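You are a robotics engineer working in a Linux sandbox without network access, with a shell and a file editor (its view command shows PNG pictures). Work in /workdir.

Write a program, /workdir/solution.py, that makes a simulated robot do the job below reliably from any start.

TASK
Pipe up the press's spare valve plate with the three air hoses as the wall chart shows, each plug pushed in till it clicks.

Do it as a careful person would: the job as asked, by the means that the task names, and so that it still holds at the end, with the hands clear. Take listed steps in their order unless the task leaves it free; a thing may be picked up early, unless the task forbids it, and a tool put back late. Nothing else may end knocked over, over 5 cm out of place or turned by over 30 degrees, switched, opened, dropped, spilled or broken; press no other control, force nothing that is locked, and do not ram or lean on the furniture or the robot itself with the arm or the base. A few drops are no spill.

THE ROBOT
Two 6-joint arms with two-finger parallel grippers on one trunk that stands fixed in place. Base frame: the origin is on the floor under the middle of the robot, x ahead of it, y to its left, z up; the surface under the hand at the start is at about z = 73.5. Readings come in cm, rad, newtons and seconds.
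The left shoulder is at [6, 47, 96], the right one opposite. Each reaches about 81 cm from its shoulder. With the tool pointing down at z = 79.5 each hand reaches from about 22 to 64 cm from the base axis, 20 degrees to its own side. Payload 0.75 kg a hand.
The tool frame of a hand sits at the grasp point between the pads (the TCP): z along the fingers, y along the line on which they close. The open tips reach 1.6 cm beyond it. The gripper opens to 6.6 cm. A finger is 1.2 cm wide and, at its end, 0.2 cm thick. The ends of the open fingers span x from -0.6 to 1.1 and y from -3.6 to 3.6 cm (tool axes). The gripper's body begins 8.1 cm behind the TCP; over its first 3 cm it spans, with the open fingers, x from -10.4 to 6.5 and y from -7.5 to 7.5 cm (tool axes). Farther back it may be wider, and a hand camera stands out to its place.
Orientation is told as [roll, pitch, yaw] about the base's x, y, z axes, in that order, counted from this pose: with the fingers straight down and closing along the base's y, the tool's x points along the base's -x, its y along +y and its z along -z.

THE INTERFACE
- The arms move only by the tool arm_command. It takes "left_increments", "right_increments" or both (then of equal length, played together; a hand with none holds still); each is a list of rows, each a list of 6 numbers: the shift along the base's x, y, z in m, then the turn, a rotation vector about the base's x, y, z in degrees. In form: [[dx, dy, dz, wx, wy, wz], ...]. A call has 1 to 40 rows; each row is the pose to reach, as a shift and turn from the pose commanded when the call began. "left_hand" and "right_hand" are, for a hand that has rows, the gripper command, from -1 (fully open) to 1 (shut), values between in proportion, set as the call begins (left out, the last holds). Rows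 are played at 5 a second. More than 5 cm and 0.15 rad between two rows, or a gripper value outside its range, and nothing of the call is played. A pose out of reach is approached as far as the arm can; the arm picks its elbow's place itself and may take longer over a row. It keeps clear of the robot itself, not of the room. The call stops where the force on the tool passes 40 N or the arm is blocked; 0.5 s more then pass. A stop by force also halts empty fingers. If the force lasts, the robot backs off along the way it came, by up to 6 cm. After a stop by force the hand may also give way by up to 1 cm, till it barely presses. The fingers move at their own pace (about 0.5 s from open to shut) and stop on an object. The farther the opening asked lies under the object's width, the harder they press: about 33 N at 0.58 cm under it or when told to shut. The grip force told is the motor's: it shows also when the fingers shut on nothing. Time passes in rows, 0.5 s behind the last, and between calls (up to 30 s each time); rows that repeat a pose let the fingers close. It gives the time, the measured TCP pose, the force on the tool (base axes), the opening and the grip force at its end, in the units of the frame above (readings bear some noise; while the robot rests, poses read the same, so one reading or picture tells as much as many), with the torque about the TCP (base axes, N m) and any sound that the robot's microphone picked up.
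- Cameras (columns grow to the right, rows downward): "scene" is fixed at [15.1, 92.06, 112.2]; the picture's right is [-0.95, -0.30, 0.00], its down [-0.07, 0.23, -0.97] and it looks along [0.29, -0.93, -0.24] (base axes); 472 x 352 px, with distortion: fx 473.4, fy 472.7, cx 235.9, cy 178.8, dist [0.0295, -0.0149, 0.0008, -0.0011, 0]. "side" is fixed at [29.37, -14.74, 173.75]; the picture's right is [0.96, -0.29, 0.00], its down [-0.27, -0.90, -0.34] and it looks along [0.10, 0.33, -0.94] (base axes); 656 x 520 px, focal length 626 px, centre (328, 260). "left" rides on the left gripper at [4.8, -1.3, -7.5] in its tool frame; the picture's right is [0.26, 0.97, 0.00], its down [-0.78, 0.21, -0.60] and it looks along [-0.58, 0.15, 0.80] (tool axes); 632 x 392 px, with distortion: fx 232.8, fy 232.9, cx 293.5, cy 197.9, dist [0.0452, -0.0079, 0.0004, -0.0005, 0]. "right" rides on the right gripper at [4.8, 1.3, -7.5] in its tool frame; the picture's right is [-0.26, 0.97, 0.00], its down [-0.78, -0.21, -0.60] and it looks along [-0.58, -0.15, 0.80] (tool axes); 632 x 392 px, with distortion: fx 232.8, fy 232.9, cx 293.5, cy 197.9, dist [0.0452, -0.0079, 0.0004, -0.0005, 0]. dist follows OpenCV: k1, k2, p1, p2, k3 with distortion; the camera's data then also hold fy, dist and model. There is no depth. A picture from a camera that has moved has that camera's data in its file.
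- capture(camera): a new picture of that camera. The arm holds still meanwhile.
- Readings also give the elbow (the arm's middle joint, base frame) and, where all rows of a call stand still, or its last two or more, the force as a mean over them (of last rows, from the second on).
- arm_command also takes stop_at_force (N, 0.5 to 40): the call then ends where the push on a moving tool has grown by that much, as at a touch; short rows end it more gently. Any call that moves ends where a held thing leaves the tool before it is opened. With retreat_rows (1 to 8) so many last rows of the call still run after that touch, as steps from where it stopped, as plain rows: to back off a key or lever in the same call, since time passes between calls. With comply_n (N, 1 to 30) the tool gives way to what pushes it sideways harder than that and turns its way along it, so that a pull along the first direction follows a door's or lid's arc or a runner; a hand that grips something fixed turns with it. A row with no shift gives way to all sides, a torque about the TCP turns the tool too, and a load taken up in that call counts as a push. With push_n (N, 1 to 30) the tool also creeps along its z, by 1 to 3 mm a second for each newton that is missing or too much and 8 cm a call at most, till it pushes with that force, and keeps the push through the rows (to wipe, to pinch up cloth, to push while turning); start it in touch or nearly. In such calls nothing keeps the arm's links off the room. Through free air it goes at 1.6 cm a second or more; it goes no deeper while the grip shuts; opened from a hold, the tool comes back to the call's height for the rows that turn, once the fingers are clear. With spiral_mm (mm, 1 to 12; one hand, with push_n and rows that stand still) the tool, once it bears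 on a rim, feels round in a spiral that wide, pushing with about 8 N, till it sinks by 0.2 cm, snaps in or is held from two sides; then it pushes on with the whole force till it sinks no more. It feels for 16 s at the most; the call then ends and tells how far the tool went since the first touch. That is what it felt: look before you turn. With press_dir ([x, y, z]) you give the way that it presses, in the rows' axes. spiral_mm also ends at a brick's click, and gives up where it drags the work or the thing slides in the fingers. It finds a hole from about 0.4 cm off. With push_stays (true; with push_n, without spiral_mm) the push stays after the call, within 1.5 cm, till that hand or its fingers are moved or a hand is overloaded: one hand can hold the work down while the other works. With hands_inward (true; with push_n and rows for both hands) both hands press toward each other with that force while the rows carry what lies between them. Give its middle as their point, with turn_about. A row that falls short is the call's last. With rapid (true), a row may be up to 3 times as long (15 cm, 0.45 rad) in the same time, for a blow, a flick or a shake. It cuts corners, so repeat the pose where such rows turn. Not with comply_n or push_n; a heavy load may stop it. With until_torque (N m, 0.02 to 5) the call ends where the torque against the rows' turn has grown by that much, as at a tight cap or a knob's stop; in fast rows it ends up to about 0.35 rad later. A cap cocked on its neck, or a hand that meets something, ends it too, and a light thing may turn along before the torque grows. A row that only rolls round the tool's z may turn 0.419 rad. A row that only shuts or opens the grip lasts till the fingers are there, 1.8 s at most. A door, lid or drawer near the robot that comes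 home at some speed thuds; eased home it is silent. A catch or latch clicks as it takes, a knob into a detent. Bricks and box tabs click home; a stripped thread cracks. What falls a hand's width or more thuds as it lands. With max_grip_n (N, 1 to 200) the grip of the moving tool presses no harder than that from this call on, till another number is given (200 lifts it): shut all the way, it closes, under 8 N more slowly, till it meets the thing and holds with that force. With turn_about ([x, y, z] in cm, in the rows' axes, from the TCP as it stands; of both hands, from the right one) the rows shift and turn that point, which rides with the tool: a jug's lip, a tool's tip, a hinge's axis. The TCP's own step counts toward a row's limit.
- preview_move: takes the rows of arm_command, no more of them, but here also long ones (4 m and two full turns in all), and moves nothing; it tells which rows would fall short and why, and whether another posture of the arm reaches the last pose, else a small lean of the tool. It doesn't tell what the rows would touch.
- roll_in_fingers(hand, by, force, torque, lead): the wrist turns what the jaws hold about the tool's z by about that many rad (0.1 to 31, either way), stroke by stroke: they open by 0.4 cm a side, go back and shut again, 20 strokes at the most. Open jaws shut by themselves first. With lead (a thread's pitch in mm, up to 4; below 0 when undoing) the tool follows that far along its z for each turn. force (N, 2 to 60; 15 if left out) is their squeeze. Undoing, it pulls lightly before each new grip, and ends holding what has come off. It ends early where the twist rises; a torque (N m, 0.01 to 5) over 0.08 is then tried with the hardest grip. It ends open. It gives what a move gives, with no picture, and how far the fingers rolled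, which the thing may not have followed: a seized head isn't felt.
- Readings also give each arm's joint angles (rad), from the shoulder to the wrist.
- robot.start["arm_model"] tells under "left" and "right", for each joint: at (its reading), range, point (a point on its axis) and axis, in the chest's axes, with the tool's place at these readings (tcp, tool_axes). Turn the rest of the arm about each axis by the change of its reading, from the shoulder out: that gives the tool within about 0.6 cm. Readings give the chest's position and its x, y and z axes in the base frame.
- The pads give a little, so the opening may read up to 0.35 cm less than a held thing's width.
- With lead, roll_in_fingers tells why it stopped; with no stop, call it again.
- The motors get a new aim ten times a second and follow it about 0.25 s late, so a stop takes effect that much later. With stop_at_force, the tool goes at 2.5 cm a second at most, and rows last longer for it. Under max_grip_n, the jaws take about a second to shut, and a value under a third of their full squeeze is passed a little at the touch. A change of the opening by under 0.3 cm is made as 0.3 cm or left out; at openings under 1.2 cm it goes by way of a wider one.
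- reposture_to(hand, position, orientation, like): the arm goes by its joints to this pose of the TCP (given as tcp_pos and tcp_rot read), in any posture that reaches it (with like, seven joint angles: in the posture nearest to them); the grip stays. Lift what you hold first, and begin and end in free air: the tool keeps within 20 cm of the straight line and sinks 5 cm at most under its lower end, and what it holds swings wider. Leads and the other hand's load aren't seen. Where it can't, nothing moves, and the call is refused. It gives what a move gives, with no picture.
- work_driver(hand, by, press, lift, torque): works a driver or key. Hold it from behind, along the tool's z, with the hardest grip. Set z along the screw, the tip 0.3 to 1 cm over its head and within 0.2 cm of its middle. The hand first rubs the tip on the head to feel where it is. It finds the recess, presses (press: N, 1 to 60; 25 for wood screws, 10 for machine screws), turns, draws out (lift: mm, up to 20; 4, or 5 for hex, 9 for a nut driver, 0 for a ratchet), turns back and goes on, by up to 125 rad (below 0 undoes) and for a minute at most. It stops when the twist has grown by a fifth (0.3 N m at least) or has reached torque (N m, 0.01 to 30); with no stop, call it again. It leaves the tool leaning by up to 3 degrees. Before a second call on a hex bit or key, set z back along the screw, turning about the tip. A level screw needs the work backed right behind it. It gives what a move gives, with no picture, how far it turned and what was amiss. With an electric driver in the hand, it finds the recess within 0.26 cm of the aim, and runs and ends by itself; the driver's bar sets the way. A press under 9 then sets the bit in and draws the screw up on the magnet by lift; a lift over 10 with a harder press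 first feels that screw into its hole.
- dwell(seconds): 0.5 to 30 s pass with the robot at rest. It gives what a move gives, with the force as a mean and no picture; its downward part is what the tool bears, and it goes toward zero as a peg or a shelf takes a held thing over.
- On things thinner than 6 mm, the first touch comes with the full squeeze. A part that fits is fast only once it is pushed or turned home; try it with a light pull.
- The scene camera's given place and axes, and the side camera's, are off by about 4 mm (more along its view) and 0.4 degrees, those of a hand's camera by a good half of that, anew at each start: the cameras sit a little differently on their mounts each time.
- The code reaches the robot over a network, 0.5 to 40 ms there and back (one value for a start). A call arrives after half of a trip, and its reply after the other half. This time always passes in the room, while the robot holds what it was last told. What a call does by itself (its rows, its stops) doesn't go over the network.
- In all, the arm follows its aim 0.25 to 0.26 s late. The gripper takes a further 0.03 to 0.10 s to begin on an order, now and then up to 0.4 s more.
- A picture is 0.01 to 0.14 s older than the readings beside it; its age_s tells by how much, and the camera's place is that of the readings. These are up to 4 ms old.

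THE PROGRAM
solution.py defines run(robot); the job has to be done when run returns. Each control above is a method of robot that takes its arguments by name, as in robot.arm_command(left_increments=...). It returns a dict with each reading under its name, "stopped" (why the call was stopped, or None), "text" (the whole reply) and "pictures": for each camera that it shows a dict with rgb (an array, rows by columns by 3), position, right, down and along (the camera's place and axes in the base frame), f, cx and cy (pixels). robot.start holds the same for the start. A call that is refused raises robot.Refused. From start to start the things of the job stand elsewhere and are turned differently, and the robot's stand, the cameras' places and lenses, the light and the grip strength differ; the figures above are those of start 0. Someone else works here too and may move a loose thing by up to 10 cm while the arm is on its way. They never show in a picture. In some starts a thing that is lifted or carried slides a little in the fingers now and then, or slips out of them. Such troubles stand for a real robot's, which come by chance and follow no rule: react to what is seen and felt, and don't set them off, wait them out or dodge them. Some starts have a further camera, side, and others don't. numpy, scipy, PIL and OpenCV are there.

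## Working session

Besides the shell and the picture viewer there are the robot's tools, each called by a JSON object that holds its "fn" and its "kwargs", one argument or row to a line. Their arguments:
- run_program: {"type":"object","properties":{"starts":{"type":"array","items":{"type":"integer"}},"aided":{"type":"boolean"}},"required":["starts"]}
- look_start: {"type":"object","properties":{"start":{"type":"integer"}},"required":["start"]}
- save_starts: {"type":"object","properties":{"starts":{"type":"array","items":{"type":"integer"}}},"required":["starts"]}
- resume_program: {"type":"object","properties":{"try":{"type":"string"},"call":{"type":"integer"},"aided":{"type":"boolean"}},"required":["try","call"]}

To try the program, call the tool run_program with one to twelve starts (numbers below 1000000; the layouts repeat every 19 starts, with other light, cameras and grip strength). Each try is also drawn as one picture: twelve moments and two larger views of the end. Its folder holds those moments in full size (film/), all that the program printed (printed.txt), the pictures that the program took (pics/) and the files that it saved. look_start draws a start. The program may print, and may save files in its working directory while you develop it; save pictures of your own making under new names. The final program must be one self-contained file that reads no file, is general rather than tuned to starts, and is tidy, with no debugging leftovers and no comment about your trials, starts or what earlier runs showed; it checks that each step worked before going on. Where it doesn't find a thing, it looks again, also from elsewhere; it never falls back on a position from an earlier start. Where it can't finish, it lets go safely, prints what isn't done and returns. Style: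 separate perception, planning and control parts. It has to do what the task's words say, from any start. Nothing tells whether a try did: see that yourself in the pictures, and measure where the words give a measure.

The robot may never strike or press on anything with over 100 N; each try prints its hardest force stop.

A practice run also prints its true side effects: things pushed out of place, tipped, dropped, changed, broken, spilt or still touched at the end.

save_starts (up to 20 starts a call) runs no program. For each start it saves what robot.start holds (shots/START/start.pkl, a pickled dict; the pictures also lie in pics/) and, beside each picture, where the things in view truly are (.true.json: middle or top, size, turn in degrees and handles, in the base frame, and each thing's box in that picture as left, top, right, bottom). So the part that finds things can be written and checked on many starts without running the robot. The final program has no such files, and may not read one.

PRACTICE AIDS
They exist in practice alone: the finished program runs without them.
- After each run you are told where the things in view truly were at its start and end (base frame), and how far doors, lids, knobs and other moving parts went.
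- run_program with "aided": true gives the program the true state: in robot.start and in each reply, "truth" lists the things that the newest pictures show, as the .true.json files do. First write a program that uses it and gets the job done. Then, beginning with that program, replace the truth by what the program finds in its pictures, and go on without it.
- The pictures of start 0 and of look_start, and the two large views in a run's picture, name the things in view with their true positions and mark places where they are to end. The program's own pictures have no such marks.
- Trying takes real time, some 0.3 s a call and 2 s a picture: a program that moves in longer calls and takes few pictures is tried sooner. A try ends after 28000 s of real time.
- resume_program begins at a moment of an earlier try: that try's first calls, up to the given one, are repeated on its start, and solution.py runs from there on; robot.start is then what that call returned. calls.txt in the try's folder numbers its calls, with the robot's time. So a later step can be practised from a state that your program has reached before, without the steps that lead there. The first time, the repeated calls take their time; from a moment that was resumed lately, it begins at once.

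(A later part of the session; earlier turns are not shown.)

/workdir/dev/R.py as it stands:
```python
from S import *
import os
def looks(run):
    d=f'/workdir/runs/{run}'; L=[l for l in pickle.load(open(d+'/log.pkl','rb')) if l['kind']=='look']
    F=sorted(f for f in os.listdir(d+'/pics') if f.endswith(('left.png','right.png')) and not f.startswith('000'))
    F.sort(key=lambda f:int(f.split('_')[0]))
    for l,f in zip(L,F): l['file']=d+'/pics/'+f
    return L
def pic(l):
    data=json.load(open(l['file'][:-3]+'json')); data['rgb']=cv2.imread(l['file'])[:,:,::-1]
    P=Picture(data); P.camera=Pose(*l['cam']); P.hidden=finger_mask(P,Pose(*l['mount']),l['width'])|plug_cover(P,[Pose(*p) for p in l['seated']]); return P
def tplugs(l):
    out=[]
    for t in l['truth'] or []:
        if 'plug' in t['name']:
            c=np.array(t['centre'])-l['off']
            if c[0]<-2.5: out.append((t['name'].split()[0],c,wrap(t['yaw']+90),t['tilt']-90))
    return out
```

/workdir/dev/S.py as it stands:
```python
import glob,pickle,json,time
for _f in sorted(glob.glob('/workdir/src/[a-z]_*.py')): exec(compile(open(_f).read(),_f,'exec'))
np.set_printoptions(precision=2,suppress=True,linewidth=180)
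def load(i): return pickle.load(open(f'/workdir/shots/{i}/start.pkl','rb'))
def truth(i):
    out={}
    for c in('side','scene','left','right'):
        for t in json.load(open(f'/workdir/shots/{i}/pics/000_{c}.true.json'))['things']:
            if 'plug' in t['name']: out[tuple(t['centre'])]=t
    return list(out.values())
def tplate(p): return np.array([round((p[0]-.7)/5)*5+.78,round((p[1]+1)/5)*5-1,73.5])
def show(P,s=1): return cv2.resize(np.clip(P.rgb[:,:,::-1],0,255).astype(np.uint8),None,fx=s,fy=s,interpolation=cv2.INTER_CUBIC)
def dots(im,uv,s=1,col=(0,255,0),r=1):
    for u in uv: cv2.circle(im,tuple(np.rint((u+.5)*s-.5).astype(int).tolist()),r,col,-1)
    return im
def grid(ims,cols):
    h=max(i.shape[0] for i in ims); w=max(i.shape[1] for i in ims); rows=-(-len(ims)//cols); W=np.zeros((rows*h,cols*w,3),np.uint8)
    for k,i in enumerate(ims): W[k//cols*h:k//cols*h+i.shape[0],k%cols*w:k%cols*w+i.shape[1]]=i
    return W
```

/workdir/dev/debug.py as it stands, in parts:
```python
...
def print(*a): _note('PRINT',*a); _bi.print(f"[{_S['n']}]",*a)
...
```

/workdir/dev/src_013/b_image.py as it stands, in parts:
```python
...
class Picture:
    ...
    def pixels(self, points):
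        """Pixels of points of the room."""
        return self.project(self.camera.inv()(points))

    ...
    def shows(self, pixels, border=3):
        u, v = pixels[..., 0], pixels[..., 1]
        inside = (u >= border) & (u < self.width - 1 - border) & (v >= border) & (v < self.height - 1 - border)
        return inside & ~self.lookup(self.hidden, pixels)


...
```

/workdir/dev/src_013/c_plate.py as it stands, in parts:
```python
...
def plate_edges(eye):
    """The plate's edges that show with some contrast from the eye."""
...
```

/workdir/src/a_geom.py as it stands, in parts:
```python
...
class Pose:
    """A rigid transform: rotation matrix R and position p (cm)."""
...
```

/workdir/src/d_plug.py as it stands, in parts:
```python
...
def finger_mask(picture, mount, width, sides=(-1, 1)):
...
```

```bash
cd /workdir; f(){ awk -F'[][]' -v a=$2 -v b=$3 '$2>=a && $2<=b' runs/016_start$1/notes.txt | grep -E "$4" | sed -E 's/ +/ /g' | cut -c1-150; }; f 35 220 250 "hold|home|grip"; echo; f 35 420 450 "hold|home|grip"; echo; f 44 95 140 "hold|home|grip"; echo;  f 44 190 225 "hold|home|grip"
```

```text
[220] hold [-0.82 0.02 1.74] 27.9 plug [-1.96 -8. 4.39 -0.23 -0.1 ] F [-10.1 5.8 2.2] w 1.35 true [-2.18 -8. 4.6 1. -2. ] 141
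[223] hold [-0.82 0.02 1.73] 28.0 plug [-1.95 -7.99 4.39 -0.24 -0.15] F [-10.7 3.5 1.4] w 1.35 true [-2.18 -8. 4.6 1. -2. ] 142
[226] hold [-0.83 0.02 1.75] 27.7 plug [-1.91 -7.98 4.39 -0.18 0.14] F [-12. 2.8 1.4] w 1.35 true [-2.18 -8. 4.6 1. -2. ] 140
[229] hold [-0.82 0.02 1.74] 28.0 plug [-1.89 -7.98 4.4 -0.12 -0.23] F [-16.6 4.8 0.1] w 1.35 true [-2.08 -8. 4.6 1. -2. ] 140
[232] hold [-0.78 0. 1.72] 29.2 plug [-1.67 -7.96 4.43 -1.1 -1.32] F [-18.9 5.6 -0.3] w 1.35 true [-1.88 -8. 4.6 0. -3. ] 139
[235] hold [-0.79 0. 1.73] 29.1 plug [-1.57 -7.98 4.43 -0.74 -1.06] F [-17. 2.4 1.3] w 1.35 true [-1.78 -8. 4.6 0. -3. ] 137
[238] hold [-0.78 0. 1.72] 29.2 plug [-1.49 -7.98 4.44 -0.8 -1.1 ] F [-24. 8.4 2.8] w 1.35 true [-1.68 -8. 4.6 0. -3. ] 136
[241] hold [-0.77 0. 1.71] 29.1 plug [-1.48 -7.98 4.44 -0.96 -1.12] F [-25.9 6.5 4. ] w 1.35 true [-1.68 -8. 4.6 0. -3. ] 138
[244] hold [-0.77 0. 1.7 ] 29.1 plug [-1.46 -7.98 4.45 -1.06 -1.23] F [-21.8 0.7 5.8] w 1.35 true [-1.68 -8. 4.6 0. -3. ] 137
[247] hold [-0.78 0. 1.72] 29.1 plug [-1.25 -7.99 4.43 -0.72 -0.88] F [-24.2 3.4 1.1] w 1.35 true [-1.38 -8. 4.6 0. -2. ] 138
[247] home True
[249] grip 2.8 tcp [-2.7 -7.74 5.57] F [ 2.3 -2.1 -0.7] w 2.76

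[421] hold [-0.9 -0.02 1.55] 13.5 plug [ -1.08 -18.19 4.28 0.64 1.23] F [-11.3 -8.2 1.2] w 1.26 true [ -2.88 -18. 4.72 -1. -1. ] 30
[424] hold [-0.89 -0.02 1.55] 13.7 plug [ -0.73 -18.21 4.2 0.35 1.2 ] F [-12. -8.7 2.2] w 1.26 true [ -2.58 -17.9 4.7 -1. -1. ] 31
[427] hold [-0.9 -0.02 1.56] 13.5 plug [ -0.65 -18.19 4.15 -0.05 0.77] F [-14.7 -8.7 -0.1] w 1.26 true [ -2.38 -17.9 4.6 -2. -2. ] None
[430] hold [-0.88 -0.02 1.54] 13.8 plug [ -0.46 -18.22 4.11 -0.29 0.69] F [-10.5 -6.5 -0.4] w 1.26 true [ -2.18 -17.9 4.57 -2. -1. ] None
[433] hold [-0.9 -0.02 1.55] 13.4 plug [ -0.47 -18.25 4.12 0.28 0.97] F [-17.3 -10.4 -3.2] w 1.26 true [ -2.18 -18. 4.6 -1. -1. ] None
[436] hold [-0.87 -0.02 1.52] 14.1 plug [ -0.45 -18.21 4.2 -0.28 0.2 ] F [-11.2 -5.6 -2.5] w 1.26 true [ -2.18 -18. 4.6 -2. -2. ] None
[439] hold [-0.88 -0.02 1.55] 13.8 plug [ -0.28 -18.27 4.18 0.17 0.88] F [-12.8 -5.8 -5.9] w 1.26 true [ -1.98 -18. 4.6 -1. -2. ] None
[442] hold [-0.85 -0.01 1.58] 15.8 plug [ -0.21 -18.26 4.25 0.59 -1.42] F [-18.5 -10.4 -5.5] w 1.26 true [ -1.88 -18. 4.62 -2. -3. ] None
[445] hold [-0.84 -0.02 1.57] 16.5 plug [ -0.17 -18.22 4.25 0.12 -2.07] F [-18.7 -9.1 -1.6] w 1.26 true [ -1.88 -18. 4.62 -3. -4. ] None
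[448] hold [-0.84 -0.03 1.59] 16.3 plug [ -0.14 -18.2 4.23 -0.18 -1.95] F [-24.8 -12.6 -2.4] w 1.26 true [ -1.88 -18. 4.62 -3. -4. ] None
[448] home True
[450] grip 2.8 tcp [ -1.36 -18.47 5.64] F [-2.1 -2.2 -0.4] w 2.76

[ 96] hold [-0.65 -0. 1.49] 24.1 plug [-2.03 2.03 4.46 -0.47 -0.17] F [-8.5 -3.4 -1.7] w 1.36 true [-2.18 2. 4.58 0. -2. ] 186
[ 99] hold [-0.65 -0.01 1.49] 24.5 plug [-2.03 2.01 4.49 -0. -0.92] F [-13.9 1.5 -3.6] w 1.36 true [-2.18 2. 4.6 0. -2. ] 176
[102] hold [-0.64 -0.01 1.53] 25.7 plug [-1.77 2.05 4.51 -0.65 -1.78] F [-9.3 -5.7 -1.9] w 1.36 true [-1.88 2. 4.6 -1. -3. ] 188
[105] hold [-0.63 -0.01 1.54] 26.0 plug [-1.72 2.04 4.51 -0.78 -2.18] F [-18.2 2.7 -3.4] w 1.36 true [-1.88 2. 4.62 -1. -3. ] 194
[108] hold [-0.63 -0.01 1.54] 26.0 plug [-1.72 2.02 4.52 -0.46 -2.22] F [-19.6 1.9 -1.3] w 1.36 true [-1.88 2. 4.62 0. -4. ] 189
[111] hold [-0.63 -0.01 1.54] 26.0 plug [-1.65 2.02 4.5 -0.53 -2.2 ] F [-16.8 -4.3 1.4] w 1.36 true [-1.78 2. 4.62 0. -4. ] 197
[114] hold [-0.64 -0.01 1.55] 25.9 plug [-1.61 2.02 4.5 -0.42 -2.19] F [-20.9 -1.5 1.7] w 1.36 true [-1.78 2. 4.62 0. -3. ] 190
[117] hold [-0.63 -0.01 1.54] 25.9 plug [-1.59 2.02 4.51 -0.62 -2.14] F [-27.3 2.8 -0.2] w 1.36 true [-1.78 2. 4.62 0. -3. ] 198
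[120] hold [-0.63 -0.01 1.55] 26.0 plug [-1.56 2.02 4.5 -0.46 -2.23] F [-29.3 3.5 0.7] w 1.36 true [-1.68 2. 4.62 0. -4. ] 192
[123] hold [-0.63 0. 1.55] 25.9 plug [-1.53 2.01 4.5 -0.13 -2.08] F [-33.1 4.8 1.5] w 1.36 true [-1.68 2. 4.62 0. -3. ] 197
[126] hold [-0.63 0. 1.55] 25.8 plug [-1.49 2. 4.5 -0.12 -1.97] F [-31.5 2. 3.2] w 1.36 true [-1.68 2. 4.62 0. -3. ] 198
[129] hold [-0.62 0. 1.54] 25.7 plug [-1.46 2.01 4.49 -0.26 -1.72] F [-30.7 -0.2 1.8] w 1.36 true [-1.58 2. 4.6 0. -3. ] 201
[132] hold [-0.6 0.01 1.52] 25.9 plug [-1.46 2.01 4.49 -0.01 -1.93] F [-34. 2. 3.] w 1.36 true [-1.58 2. 4.6 0. -3. ] 198
[135] hold [-0.59 0. 1.51] 25.7 plug [-1.34 2.02 4.47 -0.38 -1.78] F [-31. 2.3 -2.8] w 1.36 true [-1.48 2. 4.6 0. -3. ] 197
[138] hold [-0.6 0. 1.52] 25.3 plug [-1.27 2.02 4.47 -0.16 -1.61] F [-34.8 3.7 -0.7] w 1.36 true [-1.38 2. 4.6 0. -3. ] 198
[138] home True
[140] grip 2.8 tcp [-2.4 2.02 5.64] F [ 0.7 0.6 -0.4] w 2.76

[192] hold [-0.6 -0.01 1.47] 19.1 plug [ -1.71 -17.98 4.5 0.65 -1.91] F [-21.4 -9.6 -2.6] w 1.28 true [ -1.88 -18. 4.62 -2. -4. ] 100
[195] hold [-0.6 -0.01 1.47] 19.2 plug [ -1.71 -17.98 4.51 0.74 -2.25] F [-22.5 -8. -2.3] w 1.28 true [ -1.88 -18. 4.68 -2. -4. ] 98
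[198] hold [-0.59 -0.01 1.46] 19.2 plug [ -1.69 -17.98 4.52 1. -2.35] F [-28.3 -12.7 -3.5] w 1.28 true [ -1.88 -18. 4.68 -2. -4. ] 97
[201] hold [-0.58 -0.01 1.45] 19.3 plug [ -1.67 -17.96 4.52 0.37 -2.35] F [-27.1 -9.2 -3. ] w 1.28 true [ -1.78 -18. 4.68 -2. -4. ] 100
[204] hold [-0.59 -0.01 1.47] 19.2 plug [ -1.64 -17.96 4.52 0.59 -2.15] F [-27.2 -9.6 -0.9] w 1.28 true [ -1.78 -18. 4.68 -2. -4. ] 98
[207] hold [-0.58 -0.02 1.46] 19.5 plug [ -1.59 -17.98 4.52 0.55 -2.31] F [-34.2 -13.1 -1. ] w 1.28 true [ -1.78 -18. 4.68 -2. -4. ] 98
[210] hold [-0.58 -0.02 1.46] 19.4 plug [ -1.56 -17.95 4.51 0.27 -2.19] F [-27.3 -6. 2.8] w 1.28 true [ -1.68 -18. 4.62 -2. -4. ] 100
[213] hold [-0.58 -0.02 1.46] 19.1 plug [ -1.54 -17.96 4.5 0.23 -2. ] F [-36.3 -13.8 -1. ] w 1.28 true [ -1.68 -18. 4.62 -2. -4. ] 100
[216] hold [-0.57 -0.03 1.45] 19.2 plug [ -1.54 -17.95 4.52 0.02 -2.28] F [-33.2 -12.8 -1.1] w 1.28 true [ -1.68 -18. 4.62 -2. -4. ] 101
[219] hold [-0.58 -0.03 1.46] 18.8 plug [ -1.52 -17.96 4.5 -0.3 -1.84] F [-29.2 -9.4 -1.6] w 1.28 true [ -1.68 -18. 4.62 -3. -4. ] 101
[222] hold [-0.59 -0.02 1.46] 18.3 plug [ -1.51 -17.97 4.49 -0.2 -1.38] F [1.2 2.8 4.6] w 1.28 true [ -1.68 -18. 4.62 -3. -4. ] 100
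[222] home False
```

```bash
cd /workdir; f(){ awk -F'[][]' -v a=$2 -v b=$3 '$2>=a && $2<=b' runs/016_start$1/notes.txt | grep -E "$4" | sed -E 's/ +/ /g' | cut -c1-150; }; f 35 386 420 "hold|home|grip|sight|fit"; cd dev; cat > u24.py <<'E'
from R import *
import sys
L={l['n']:l for l in looks(sys.argv[1])}; ims=[]
for n in sys.argv[2:]:
    l=L[int(n)]; P=pic(l); e=plate_edges(P.camera.p); px=P.pixels(e.point); P.hidden=finger_mask(P,Pose(*l['mount']),l['width']); print(n,l['fit'] and (l['fit'][0].round(2),l['fit'][1:]))
    ims.append(dots(show(P),px[P.shows(px)]))
cv2.imwrite('/workdir/v/a.png',grid(ims,2))
E
python - <<'E'
from R import *
print([(l['n'],l['fit'] and (l['fit'][1],round(float(l['fit'][2]),2))) for l in looks('016_start35') if 380<l['n']<425])
E
```

```text
[388] no plate fit
[388] sight [-14.06 -17.11 0.77] -65 0 sure 1.00 tcp [-16.51 -13.93 11.06] crowd 0.00
[390] no plate fit
[390] sight [-14.03 -16.96 1.08] -65 -0 sure 1.00 tcp [-15.01 -14.98 6.94] crowd 0.00
[392] no plate fit
[392] sight [-13.94 -16.97 1.11] -65 1 sure 1.00 tcp [-14.61 -15.64 4.21] crowd 0.00
[396] grip 0.0 tcp [-14.56 -16.16 2.51] F [-3.99 -6.6 1.2 ] w 1.26
[398] no plate fit
[398] hold [-0.85 -0.03 1.5 ] 15.9 plug [-14.33 -17.26 2.89 -65.23 0.42] F [-0.1 -0.3 -4.5] w 1.26 true [-15.18 -17.5 2.4 -65. 0. ] None
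[401] hold [-0.89 -0.03 1.53] 14.5 plug [ -6.7 -17.57 6.65 -0.5 -2.73] F [ 9.7 9. -3.6] w 1.26 true [ -8.18 -17.6 6.72 -1. -3. ] 53
[403] hold [-0.89 -0.03 1.54] 15.3 plug [ -4.92 -17.95 6.15 0.87 0.43] F [-1.9 -1.7 2.4] w 1.26 true [ -6.58 -17.9 6.4 2. 1. ] 47
[405] hold [-0.91 -0.03 1.55] 14.0 plug [ -4.49 -18.23 4.11 0.65 1.2 ] F [-9. -7.2 3. ] w 1.26 true [ -6.28 -18.1 4.3 1. 0. ] 37
[407] hold [-0.92 -0.04 1.58] 13.7 plug [ -3.65 -17.9 4.25 0.13 0.7 ] F [-10.8 -7.7 2.2] w 1.26 true [ -5.48 -17.7 4.57 -1. -1. ] 41
[409] hold [-0.9 -0.03 1.55] 14.3 plug [ -3.15 -18.02 4.43 0.42 -0.75] F [-10.9 -6. 0.9] w 1.26 true [ -4.98 -17.8 4.8 -1. -2. ] 38
[412] no plate fit
[412] hold [-0.89 -0.02 1.55] 14.5 plug [ -2.2 -18.14 4.35 -0.09 -0.11] F [-10.2 -7.9 2.2] w 1.26 true [ -3.88 -17.9 4.68 -1. -1. ] None
[415] no plate fit
[415] hold [-0.89 -0.02 1.54] 14.4 plug [ -1.57 -18.08 4.55 -0.19 0.69] F [-1.4 -0. 2.6] w 1.26 true [ -3.28 -17.8 4.82 -1. 0. ] None
[418] no plate fit
[418] hold [-0.89 -0.02 1.53] 14.1 plug [ -1.57 -18.21 4.33 -0.35 0.61] F [-10.3 -8.4 1.7] w 1.26 true [ -3.18 -18. 4.57 -1. -1. ] None
[(384, (224, 0.93)), (385, (192, 0.89)), (388, None), (390, None), (392, None), (398, None), (401, (53, 0.55)), (403, (47, 0.48)), (405, (37, 0.45)), (407, (41, 0.48)), (409, (38, 0.45)), (412, None), (415, None), (418, None), (421, (30, 0.41)), (424, (31, 0.41))]
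```

```bash
cd /workdir; wc -l src/*.py; cat src/a_geom.py src/b_image.py
```

```text
  124 src/a_geom.py
  211 src/b_image.py
  147 src/c_plate.py
  305 src/d_plug.py
  259 src/e_plan.py
  177 src/f_arm.py
  449 src/g_job.py
 1672 total
import itertools
from collections import Counter
from dataclasses import dataclass, field
from functools import cache

import cv2
import numpy as np
from scipy import ndimage
from scipy.linalg import block_diag
from scipy.spatial.transform import Rotation


# ======================================================================================
# Geometry
# ======================================================================================

X, Y, Z = np.eye(3)


def unit(v):
    v = np.asarray(v, float)
    return v / np.maximum(np.linalg.norm(v, axis=-1, keepdims=True), 1e-9)


def turn(spin):
    return cv2.Rodrigues(np.asarray(spin, float))[0]


def rotvec(matrix):
    return Rotation.from_matrix(matrix).as_rotvec()


def level(heading):
    """Horizontal unit vectors at headings in degrees."""
    angle = np.radians(heading)
    return np.stack([np.cos(angle), np.sin(angle), 0 * angle], -1)


def heading_of(v):
    return float(np.degrees(np.arctan2(v[1], v[0])))


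def wrap(degrees):
    return (degrees + 180.0) % 360.0 - 180.0


def wrap_angles(radians):
    return (radians + np.pi) % (2 * np.pi) - np.pi


class Pose:
    """A rigid transform: rotation matrix R and position p (cm)."""

    def __init__(self, R=np.eye(3), p=(0.0, 0.0, 0.0)):
        self.R, self.p = np.array(R, float), np.array(p, float)

    def __matmul__(self, other):
        return Pose(self.R @ other.R, self.R @ other.p + self.p)

    def __call__(self, points):
        return np.asarray(points, float) @ self.R.T + self.p

    def inv(self):
        return Pose(self.R.T, -self.R.T @ self.p)

    def moved(self, shift, spin=(0.0, 0.0, 0.0)):
        """Shifted, and turned about its own origin; both are given in the outer axes."""
        return Pose(turn(spin) @ self.R, self.p + shift)

    def to(self, other):
        """The shift and turn (six numbers) that lead from this pose to the other."""
        return np.r_[other.p - self.p, rotvec(other.R @ self.R.T)]


TOOL_DOWN = np.diag([-1.0, 1.0, -1.0])


def tool_axes(heading, tilt, roll=0.0):
    """Fingers tilted from straight down towards the heading, then rolled about the heading."""
    return Rotation.from_euler("ZXY", [heading, roll, -tilt], degrees=True).as_matrix() @ TOOL_DOWN


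class Kinematics:
    """A six-joint arm, elbow up. Joints: waist, shoulder, elbow, forearm roll, wrist bend, wrist roll."""

    def __init__(self, model, chest):
        shoulder, elbow, wrist = (np.array(model["point"][k], float) for k in (1, 3, 5))
        self.shoulder = shoulder + chest
        self.lengths = np.linalg.norm([elbow - shoulder, wrist - elbow, model["tcp"] - wrist], axis=1)

    def frames(self, joints):
        """The pose of each joint, and last that of the tool."""
        pose, poses = Pose(p=self.shoulder), []
        offsets = 0.0, 0.0, self.lengths[0], self.lengths[1], 0.0, self.lengths[2]
        for axis, offset, angle in zip((Z, Y, Y, Z, Y, Z), offsets, joints):
            pose = pose @ Pose(turn(axis * angle), offset * Z)
            poses.append(pose)
        return poses

    def pose(self, joints):
        return self.frames(joints)[-1]

    def jacobian(self, joints):
        """Shift (cm) and turn (rad) of the tool for a radian of each joint."""
        poses = self.frames(joints)
        axes = np.array([pose.R[:, k] for pose, k in zip(poses, (2, 1, 1, 2, 1, 2))])
        return np.c_[np.cross(axes, poses[-1].p - np.array([pose.p for pose in poses])), axes].T

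    def wrist(self, pose):
        """The wrist's centre as seen from the shoulder."""
        return pose.p - self.lengths[2] * pose.R[:, 2] - self.shoulder

    def joints(self, pose):
        upper, fore, _ = self.lengths
        wrist = self.wrist(pose)
        reach = np.linalg.norm(wrist)
        elbow = np.arccos(np.clip((reach ** 2 - upper ** 2 - fore ** 2) / (2 * upper * fore), -1, 1))
        shoulder = np.arccos(wrist[2] / reach) - np.arctan2(fore * np.sin(elbow), upper + fore * np.cos(elbow))
        waist = np.arctan2(wrist[1], wrist[0])
        rest = (turn(Z * waist) @ turn(Y * (shoulder + elbow))).T @ pose.R
        return np.array([waist, shoulder, elbow, np.arctan2(rest[1, 2], rest[0, 2]),
                         np.arccos(np.clip(rest[2, 2], -1, 1)), np.arctan2(rest[2, 1], -rest[2, 0])])


# ======================================================================================
# Perception: pictures and edge fitting
# ======================================================================================

LIGHT, BRASS, RED, BLUE = range(4)
CHANNEL = {"red": RED, "blue": BLUE, "yellow": BRASS}


def ramp(values, low, high):
    return np.clip((values - low) / (high - low), 0.0, 1.0)


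def white_balanced(rgb):
    """Evens out the brightness and takes out the colour cast, going by the greyish pixels."""
    pixels = cv2.blur(rgb, (5, 5))[::4, ::4].reshape(-1, 3)
    gain = exposure = np.full(3, np.clip(170 / (np.percentile(pixels.mean(1), 90) + 1), 0.8, 3.0))
    for saturation in (0.35, 0.2):
        top, bottom = (pixels * gain).max(1), (pixels * gain).min(1)
        grey = pixels[(top > 70) & (pixels.max(1) < 245) & (top - bottom < saturation * top)]
        if len(grey) > 200:
            gain = exposure * np.median(grey.mean(1, keepdims=True) / grey, axis=0)
    return (rgb * gain).astype(np.float32)


class Picture:
    """An image with its lens. `camera` is the best known pose of the camera; `hidden` marks the fingers."""

    def __init__(self, data):
        raw = np.asarray(data["rgb"], np.float32)[:, :, :3]
        self.rgb = white_balanced(raw)
        self.height, self.width = self.rgb.shape[:2]
        self.focal = np.array([data["f"], data.get("fy") or data["f"]], float)
        self.centre = np.array([data["cx"], data["cy"]], float)
        self.dist = np.zeros(5) if data.get("dist") is None else np.array(data["dist"], float)
        u, _, vt = np.linalg.svd(np.array([data["right"], data["down"], data["along"]], float).T)
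        self.reported = self.camera = Pose(u @ vt, data["position"])
        self.hidden = np.zeros((self.height, self.width), bool)
        red, green, blue = cv2.split(cv2.GaussianBlur(self.rgb, (0, 0), 0.6))
        self.channels = np.stack([0.3 * red + 0.59 * green + 0.11 * blue, 0.6 * red + 0.4 * green - blue,
                                  red - green, blue - red])
        span = np.abs(red - blue) + 1
        glare = 1 + 0.7 * ramp(raw[:, :, :2].min(2), 200, 250)  # overexposed yellow looks pale
        self.paint = {
            "red": ramp((red - green) / (red + green + 30), 0.17, 0.37) * ramp((red - green) / span, 0.5, 0.7),
            "blue": ramp((blue - red) / (blue + red + 30), 0.17, 0.37) * ramp((blue - green) / span, 0.25, 0.4),
            "yellow": ramp(glare * (np.minimum(red, green) - blue) / (green + blue + 30), 0.15, 0.4)
            * ramp((green - blue) / span, 0.3, 0.5)}

    def project(self, points):
        """Pixels of points given in the camera's axes; far off the picture if out of view."""
        points = np.asarray(points, float)
        depth = np.maximum(points[..., 2], 1e-3)
        x, y = np.clip(points[..., 0] / depth, -2.2, 2.2), np.clip(points[..., 1] / depth, -2.2, 2.2)
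        k1, k2, p1, p2, k3 = self.dist
        r2 = np.minimum(x * x + y * y, 4.0)
        radial = 1 + r2 * (k1 + r2 * (k2 + r2 * k3))
        xd = x * radial + 2 * p1 * x * y + p2 * (r2 + 2 * x * x)
        yd = y * radial + p1 * (r2 + 2 * y * y) + 2 * p2 * x * y
        return np.stack([xd, yd], -1) * self.focal + self.centre

    def pixels(self, points):
        """Pixels of points of the room."""
        return self.project(self.camera.inv()(points))

    def scale(self, points):
        """Pixels a centimetre at points of the room."""
        return self.focal[0] / np.maximum((points - self.camera.p) @ self.camera.R[:, 2], 1.0)

    def on_level(self, pixels, height):
        """Where the rays through pixels meet a level plane; far away if they miss it."""
        matrix = np.array([[self.focal[0], 0, self.centre[0]], [0, self.focal[1], self.centre[1]], [0, 0, 1]])
        flat = cv2.undistortPoints(np.asarray(pixels, float).reshape(-1, 1, 2), matrix, self.dist).reshape(-1, 2)
        rays = np.c_[flat, np.ones(len(flat))] @ self.camera.R.T
        return self.camera.p + rays * (height - self.camera.p[2]) / np.minimum(rays[:, 2:], -1e-3)

    def lookup(self, image, pixels):
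        """Nearest-pixel values of an image of this picture's size."""
        u = np.clip(np.rint(pixels[..., 0]).astype(int), 0, self.width - 1)
        v = np.clip(np.rint(pixels[..., 1]).astype(int), 0, self.height - 1)
        return image[v, u]

    def shows(self, pixels, border=3):
        u, v = pixels[..., 0], pixels[..., 1]
        inside = (u >= border) & (u < self.width - 1 - border) & (v >= border) & (v < self.height - 1 - border)
        return inside & ~self.lookup(self.hidden, pixels)


def sample(image, pixels):
    return ndimage.map_coordinates(image, [pixels[..., 1], pixels[..., 0]], order=1, mode="nearest")


def grown(mask, size):
    return cv2.dilate(mask.astype(np.uint8), np.ones((size, size))) > 0


@dataclass
class Edges:
    """Points on a model's edges: the image is `sign` brighter in `channel` against `outward`."""
    point: np.ndarray
    tangent: np.ndarray
    outward: np.ndarray
    channel: np.ndarray
    sign: np.ndarray
    sigma: np.ndarray

    @staticmethod
    def at(points, tangent, outward, channel, sign, sigma):
        count = len(points)
        vectors = [np.broadcast_to(v, (count, 3)) for v in (points, tangent, outward)]
        return Edges(*vectors, *(np.full(count, v) for v in (channel, sign, sigma)))

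    @staticmethod
    def line(start, end, count, outward, channel, sign, sigma):
        start, end = np.asarray(start, float), np.asarray(end, float)
        points = start + np.outer((np.arange(count) + 1) / (count + 1), end - start)
        return Edges.at(points, unit(end - start), outward, channel, sign, sigma)

    @staticmethod
    def join(parts):
        return Edges(*(np.concatenate(column) for column in zip(*(vars(part).values() for part in parts))))

    def __getitem__(self, keep):
        return Edges(*(column[keep] for column in vars(self).values()))

    def in_picture(self, picture, to_camera):
        """Pixels of the points, and the outward unit normals of the edges there."""
        pixels = picture.project(to_camera(self.point))
        along = unit(picture.project(to_camera(self.point + 0.02 * self.tangent)) - pixels)
        normals = np.c_[-along[:, 1], along[:, 0]]
        out = picture.project(to_camera(self.point + 0.02 * self.outward)) - pixels
        return pixels, normals * np.where(np.sum(out * normals, 1) < 0, -1.0, 1.0)[:, None]


def find_edges(picture, edges, pixels, normals, reach):
    """Looks along each normal for the step that the model expects. Gives offsets (px) and a found flag."""
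    steps = np.arange(-reach - 1.5, reach + 1.51, 0.5)
    along = np.c_[-normals[:, 1], normals[:, 0]]
    spots = pixels[:, None, None] + steps[None, :, None, None] * normals[:, None, None] \
        + np.array([-1.0, 0.0, 1.0])[None, None, :, None] * along[:, None, None]
    profile = np.zeros(spots.shape[:2])
    for index, image in enumerate(picture.channels):
        mine = edges.channel == index
        profile[mine] = sample(image, spots[mine]).mean(2)
    slope = (profile[:, :-4] - profile[:, 4:]) * edges.sign[:, None]
    steps = steps[2:-2]
    middle = slope[:, 1:-1]
    peaks = (middle >= slope[:, :-2]) & (middle >= slope[:, 2:]) & (middle > 5.0)
    merit = peaks * np.sqrt(np.maximum(middle, 0)) * np.exp(-0.7 * (steps[1:-1] / reach) ** 2)
    best, rows = merit.argmax(1) + 1, np.arange(len(pixels))
    before, top, after = (slope[rows, best + k] for k in (-1, 0, 1))
    fraction = np.clip(0.5 * (before - after) / np.minimum(before - 2 * top + after, -1e-6), -1, 1)
    return steps[best] + 0.5 * fraction, merit.max(1) > 0


@dataclass
class Fit:
    """A fitted change of pose (shift, turn), and how many of the edge points in view agree with it."""
    change: np.ndarray
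    covariance: np.ndarray
    agreeing: int
    share: float


def fit_edges(picture, to_camera, model, prior, reaches, guess=np.zeros(6), covered=None):
    """Fits the change of pose for which model(eye), placed by to_camera(change), lies on the picture's edges.

    `prior` is the change's covariance. Blur shifts edges a little, so each channel has a bias of its own.
    """
    x = np.r_[guess, np.zeros(len(picture.channels))]
    information = np.linalg.inv(block_diag(prior, 0.3 ** 2 * np.eye(len(picture.channels))))
    for reach in reaches:
        placed = to_camera(x[:6])
        edges = model(placed.inv().p)
        pixels, normals = edges.in_picture(picture, placed)
        seen = picture.shows(pixels) & (covered is None or ~picture.lookup(covered, pixels))
        offsets, found = find_edges(picture, edges, pixels, normals, reach)
        keep = seen & found
        edges, targets, normals = edges[keep], (pixels + offsets[:, None] * normals)[keep], normals[keep]

        def misses(x):
            across = np.sum((picture.project(to_camera(x[:6])(edges.point)) - targets) * normals, 1)
            return (across + x[6 + edges.channel] * edges.sign) / edges.sigma

        for _ in range(4):
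            miss = misses(x)
            jacobian = np.stack([(misses(x + 1e-4 * e) - miss) / 1e-4 for e in np.eye(len(x))], 1)
            weighted = jacobian / (1 + (miss / max(1.5, reach / 1.5)) ** 2)[:, None]
            hessian = weighted.T @ jacobian + information
            x = x - np.linalg.solve(hessian, weighted.T @ miss + information @ x)
    agreeing = int(np.sum(np.abs(misses(x)) < 2))
    return Fit(x[:6], np.linalg.inv(hessian)[:6, :6], agreeing, agreeing / max(seen.sum(), 1))


def spread(shift, degrees):
    """A covariance of shift and turn from standard deviations."""
    return np.diag(np.square(np.r_[np.broadcast_to(shift, 3), np.radians(np.broadcast_to(degrees, 3))]))


def edge_support(picture, edges, pixels, normals, blur):
    """For each of many placings of a model (pixels: placing, point), how well it lies on edges."""
    smooth = [cv2.GaussianBlur(image, (0, 0), blur) for image in picture.channels[:BRASS + 1]]
    slopes = np.stack([np.stack(np.gradient(image)[::-1], -1) for image in smooth], 2)
    slopes /= np.linalg.norm(slopes, axis=-1, keepdims=True) + 3
    scores = []
    for batch in pixels:
        found = picture.lookup(slopes, batch)[:, np.arange(len(normals)), edges.channel]
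        fall = np.maximum(0, -np.sum(found * normals, -1) * edges.sign)
        scores.append(np.mean(picture.shows(batch) * fall ** 2, 1))
    return np.concatenate(scores)
```

```bash
cd /workdir; cat src/c_plate.py
```

```text
# ======================================================================================
# Perception: the valve plate and the wall chart
# ======================================================================================
# The work frame stands on the table under the middle of the port faces, x into the ports, z up.

PORTS = {"OUT": 22.0, "P": 12.0, "A": 7.0, "B": 2.0, "CAP": -8.0, "ROD": -18.0}
PORT_FACE, PORT_HEIGHT, WALL = -0.08, 4.45, 8.6

# Corners, brightness (none where the body is no plain box) and edge radius of each body on the plate.
BODIES = [((-1.19, -26.9, 0.0), (9.19, 26.9, 0.86), 55, 0.08),
          ((0.0, 19.52, 0.86), (4.88, 24.47, 7.95), 30, 0.2),
          ((0.0, -0.69, 0.86), (3.48, 14.69, 7.95), 145, 0.2),
          ((0.0, -10.18, 0.86), (4.91, -5.82, 7.95), 145, 0.2),
          ((0.0, -20.18, 0.86), (4.91, -15.82, 7.95), 145, 0.2),
          ((0.27, 3.6, 7.95), (3.33, 10.4, 10.9), None, 0.0),
          ((0.3, -18.0, 1.2), (4.6, -8.0, 7.2), None, 0.0),
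          ((0.6, 20.2, 7.95), (4.2, 23.8, 13.0), None, 0.0),
          ((1.5, -25.0, 3.0), (4.0, -18.0, 5.5), None, 0.0)]
LOW, HIGH = (np.array([body[k] for body in BODIES]) for k in (0, 1))
BRIGHTNESS = np.array([body[2] or np.nan for body in BODIES] + [165, 95])


def port_point(port):
    return np.array([PORT_FACE, PORTS[port], PORT_HEIGHT])


def ring(count):
    """Unit vectors round the x axis, beginning at the top."""
    angles = np.arange(count) * 2 * np.pi / count
    return np.c_[np.zeros(count), np.sin(angles), np.cos(angles)]


@cache
def port_edges():
    """The brass hexagon, the bore and the label of each port."""
    parts = []
    for port in PORTS:
        centre = port_point(port)
        for a, b in zip(ring(6), np.roll(ring(6), 1, 0)):
            parts.append(Edges.line(centre + 0.922 * a, centre + 0.922 * b, 3, unit(a + b), BRASS, 1, 0.4))
        parts.append(Edges.at(centre + 0.3 * ring(8), np.cross(X, ring(8)), ring(8), LIGHT, -1, 0.4))
        label, half_width, half_height = centre + 2.2 * Z, 1.72 * Y, 0.825 * Z
        for side in (-1, 1):
            for out, along, count in ((side * half_width, half_height, 4), (side * half_height, half_width, 7)):
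                parts.append(Edges.line(label + out - along, label + out + along, count, unit(out), LIGHT, 1, 0.4))
    return Edges.join(parts)


def body_seen(eye, points):
    """The index of the body that each line of sight meets first; after the bodies come table and wall."""
    rays = unit(points - eye) + 1e-9
    a, b = (LOW - eye) / rays[:, None], (HIGH - eye) / rays[:, None]
    enter, leave = np.minimum(a, b).max(2), np.maximum(a, b).min(2)
    ranges = np.c_[np.where(enter < leave, enter, -1), -eye[2] / rays[:, 2], (WALL - eye[0]) / rays[:, 0]]
    return np.where(ranges > 0, ranges, np.inf).argmin(1)


def plate_edges(eye):
    """The plate's edges that show with some contrast from the eye."""
    parts, owners = [], []
    for index, (_, _, brightness, radius) in enumerate(BODIES):
        low, high = LOW[index], HIGH[index]
        for (along, i, j), upper in itertools.product([(0, 1, 2), (1, 2, 0), (2, 0, 1)], np.ndindex(2, 2)):
            faces_eye = [eye[k] > high[k] if up else eye[k] < low[k] for k, up in zip((i, j), upper)]
            if brightness and faces_eye[0] != faces_eye[1]:
                corner, direction = np.zeros(3), np.eye(3)[along]
                corner[[i, j]] = 2 * np.array(upper) - 1
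                middle = (low + high) / 2 + corner * ((high - low) / 2 - radius)
                outward = unit(np.cross(direction, middle - eye))
                outward *= np.sign(outward @ corner)
                middle, half = middle + radius * outward, direction * (high - low) / 2
                count = max(1, int((high - low)[along] / 0.6))
                parts.append(Edges.line(middle - half, middle + half, count, outward, LIGHT, 1, 0.7))
                owners += [index] * count
    outlines, ports = Edges.join(parts), port_edges()
    step = (0.1 + 0.004 * np.linalg.norm(outlines.point - eye, axis=1))[:, None] * outlines.outward
    inner, outer = body_seen(eye, outlines.point - step), body_seen(eye, outlines.point + step)
    contrast = np.nan_to_num(BRIGHTNESS[inner] - BRIGHTNESS[outer])
    outlines.sign = np.sign(contrast)
    too_fine = (ports.sign < 0) & (np.linalg.norm(ports.point - eye, axis=1) > 26)
    return Edges.join([outlines[(inner == owners) & (np.abs(contrast) > 24)], ports[~too_fine & (eye[0] < -1)]])


def hose_cover(picture):
    """Pixels that a red or blue hose covers."""
    return grown(np.maximum(picture.paint["red"], picture.paint["blue"]) > 0.9, 7)


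def find_plate(picture, table_height):
    """Searches a picture of a fixed camera for the plate. Gives its pose in the base frame, and the fit."""
    edges = plate_edges(picture.reported.p - [52.0, 10.0, table_height])
    edges = edges[edges.channel == LIGHT][::2]
    _, normals = edges.in_picture(picture, picture.reported.inv() @ Pose(p=[52.0, 10.0, table_height]))
    places = np.array([[x, y, table_height] for x in np.arange(38, 66, 0.6) for y in np.arange(-12, 32, 0.6)])
    turns = [turn(Z * angle) for angle in np.radians(np.arange(-12, 13, 2))]
    pixels = (picture.pixels(edges.point @ R.T + places[:, None]) for R in turns)
    which, where = divmod(edge_support(picture, edges, pixels, normals, 1.2).argmax(), len(places))
    plate = Pose(turns[which], places[where])
    fit = fit_edges(picture, lambda x: picture.reported.inv() @ plate.moved(x[:3], x[3:]), plate_edges,
                    spread([2, 2, 0.7], [0.4, 0.4, 2]), (5, 3, 2, 2), covered=hose_cover(picture))
    return plate.moved(fit.change[:3], fit.change[3:]), fit


def locate_camera(picture, holder, mount, prior, covered):
    """Fits the change of the holder's pose with which the camera on it sees the plate as pictured."""
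    def to_camera(change):
        return (holder.moved(change[:3], change[3:]) @ mount).inv()

    camera = holder @ mount
    fit = fit_edges(picture, to_camera, plate_edges, prior, (6, 4, 2, 2), covered=covered)
    sway = min(3 * np.sqrt(np.diag(prior)[3:].max()), 0.12)
    if fit.share < 0.6 or sway > 0.05:
        edges = plate_edges(camera.p)
        pixels, normals = edges.in_picture(picture, camera.inv())
        seen = picture.shows(pixels, -20)
        if seen.sum() > 20:
            steps = np.arange(-sway, sway, 2.5 / picture.focal[0])
            spins = np.array(list(itertools.product(steps, steps, np.linspace(-sway, sway, 7) / 2))) @ camera.R.T
            pixels = (picture.project(np.array([(edges.point[seen] - camera.p) @ turn(w) @ camera.R for w in batch]))
                      for batch in np.array_split(spins, 7))
            spin = spins[edge_support(picture, edges[seen], pixels, normals[seen], 1.5).argmax()]
            guess = np.r_[np.cross(spin, holder.p - camera.p), spin]
            other = fit_edges(picture, to_camera, plate_edges, prior, (8, 5, 3, 2, 2), guess, covered)
            fit = max(fit, other, key=lambda f: f.agreeing)
    return fit if fit.agreeing >= 25 and fit.share >= 0.4 else None


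def read_chart(pictures):
    """The two ports of each colour, from the order of the six lines that hang from the chart's ports."""
    heights, across = np.meshgrid(np.arange(14, 36, 0.3), np.arange(26, -26, -0.15), indexing="ij")
    wall = np.stack([np.full_like(across, WALL), across, heights], -1)
    views = [(picture, picture.pixels(wall)) for picture in pictures]
    drawn = {colour: np.max([picture.shows(pixels) * sample(picture.paint[colour], pixels)
                             for picture, pixels in views], 0) > 0.4 for colour in CHANNEL}
    orders = Counter()
    for row in range(len(wall)):
        lines = [(run.start, run.stop - run.start, colour) for colour in CHANNEL for run, in
                 ndimage.find_objects(ndimage.label(ndimage.binary_dilation(drawn[colour][row], iterations=3))[0])]
        order = tuple(colour for _, width, colour in sorted(lines) if width < 22)
        if len(order) == len(lines) and all(order.count(colour) == 2 for colour in CHANNEL):
            orders[order] += 1
    for order, rows in orders.most_common(1):
        if rows >= 4:
            return {colour: [port for port, other in zip(PORTS, order) if other == colour] for colour in order}
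    return None
```

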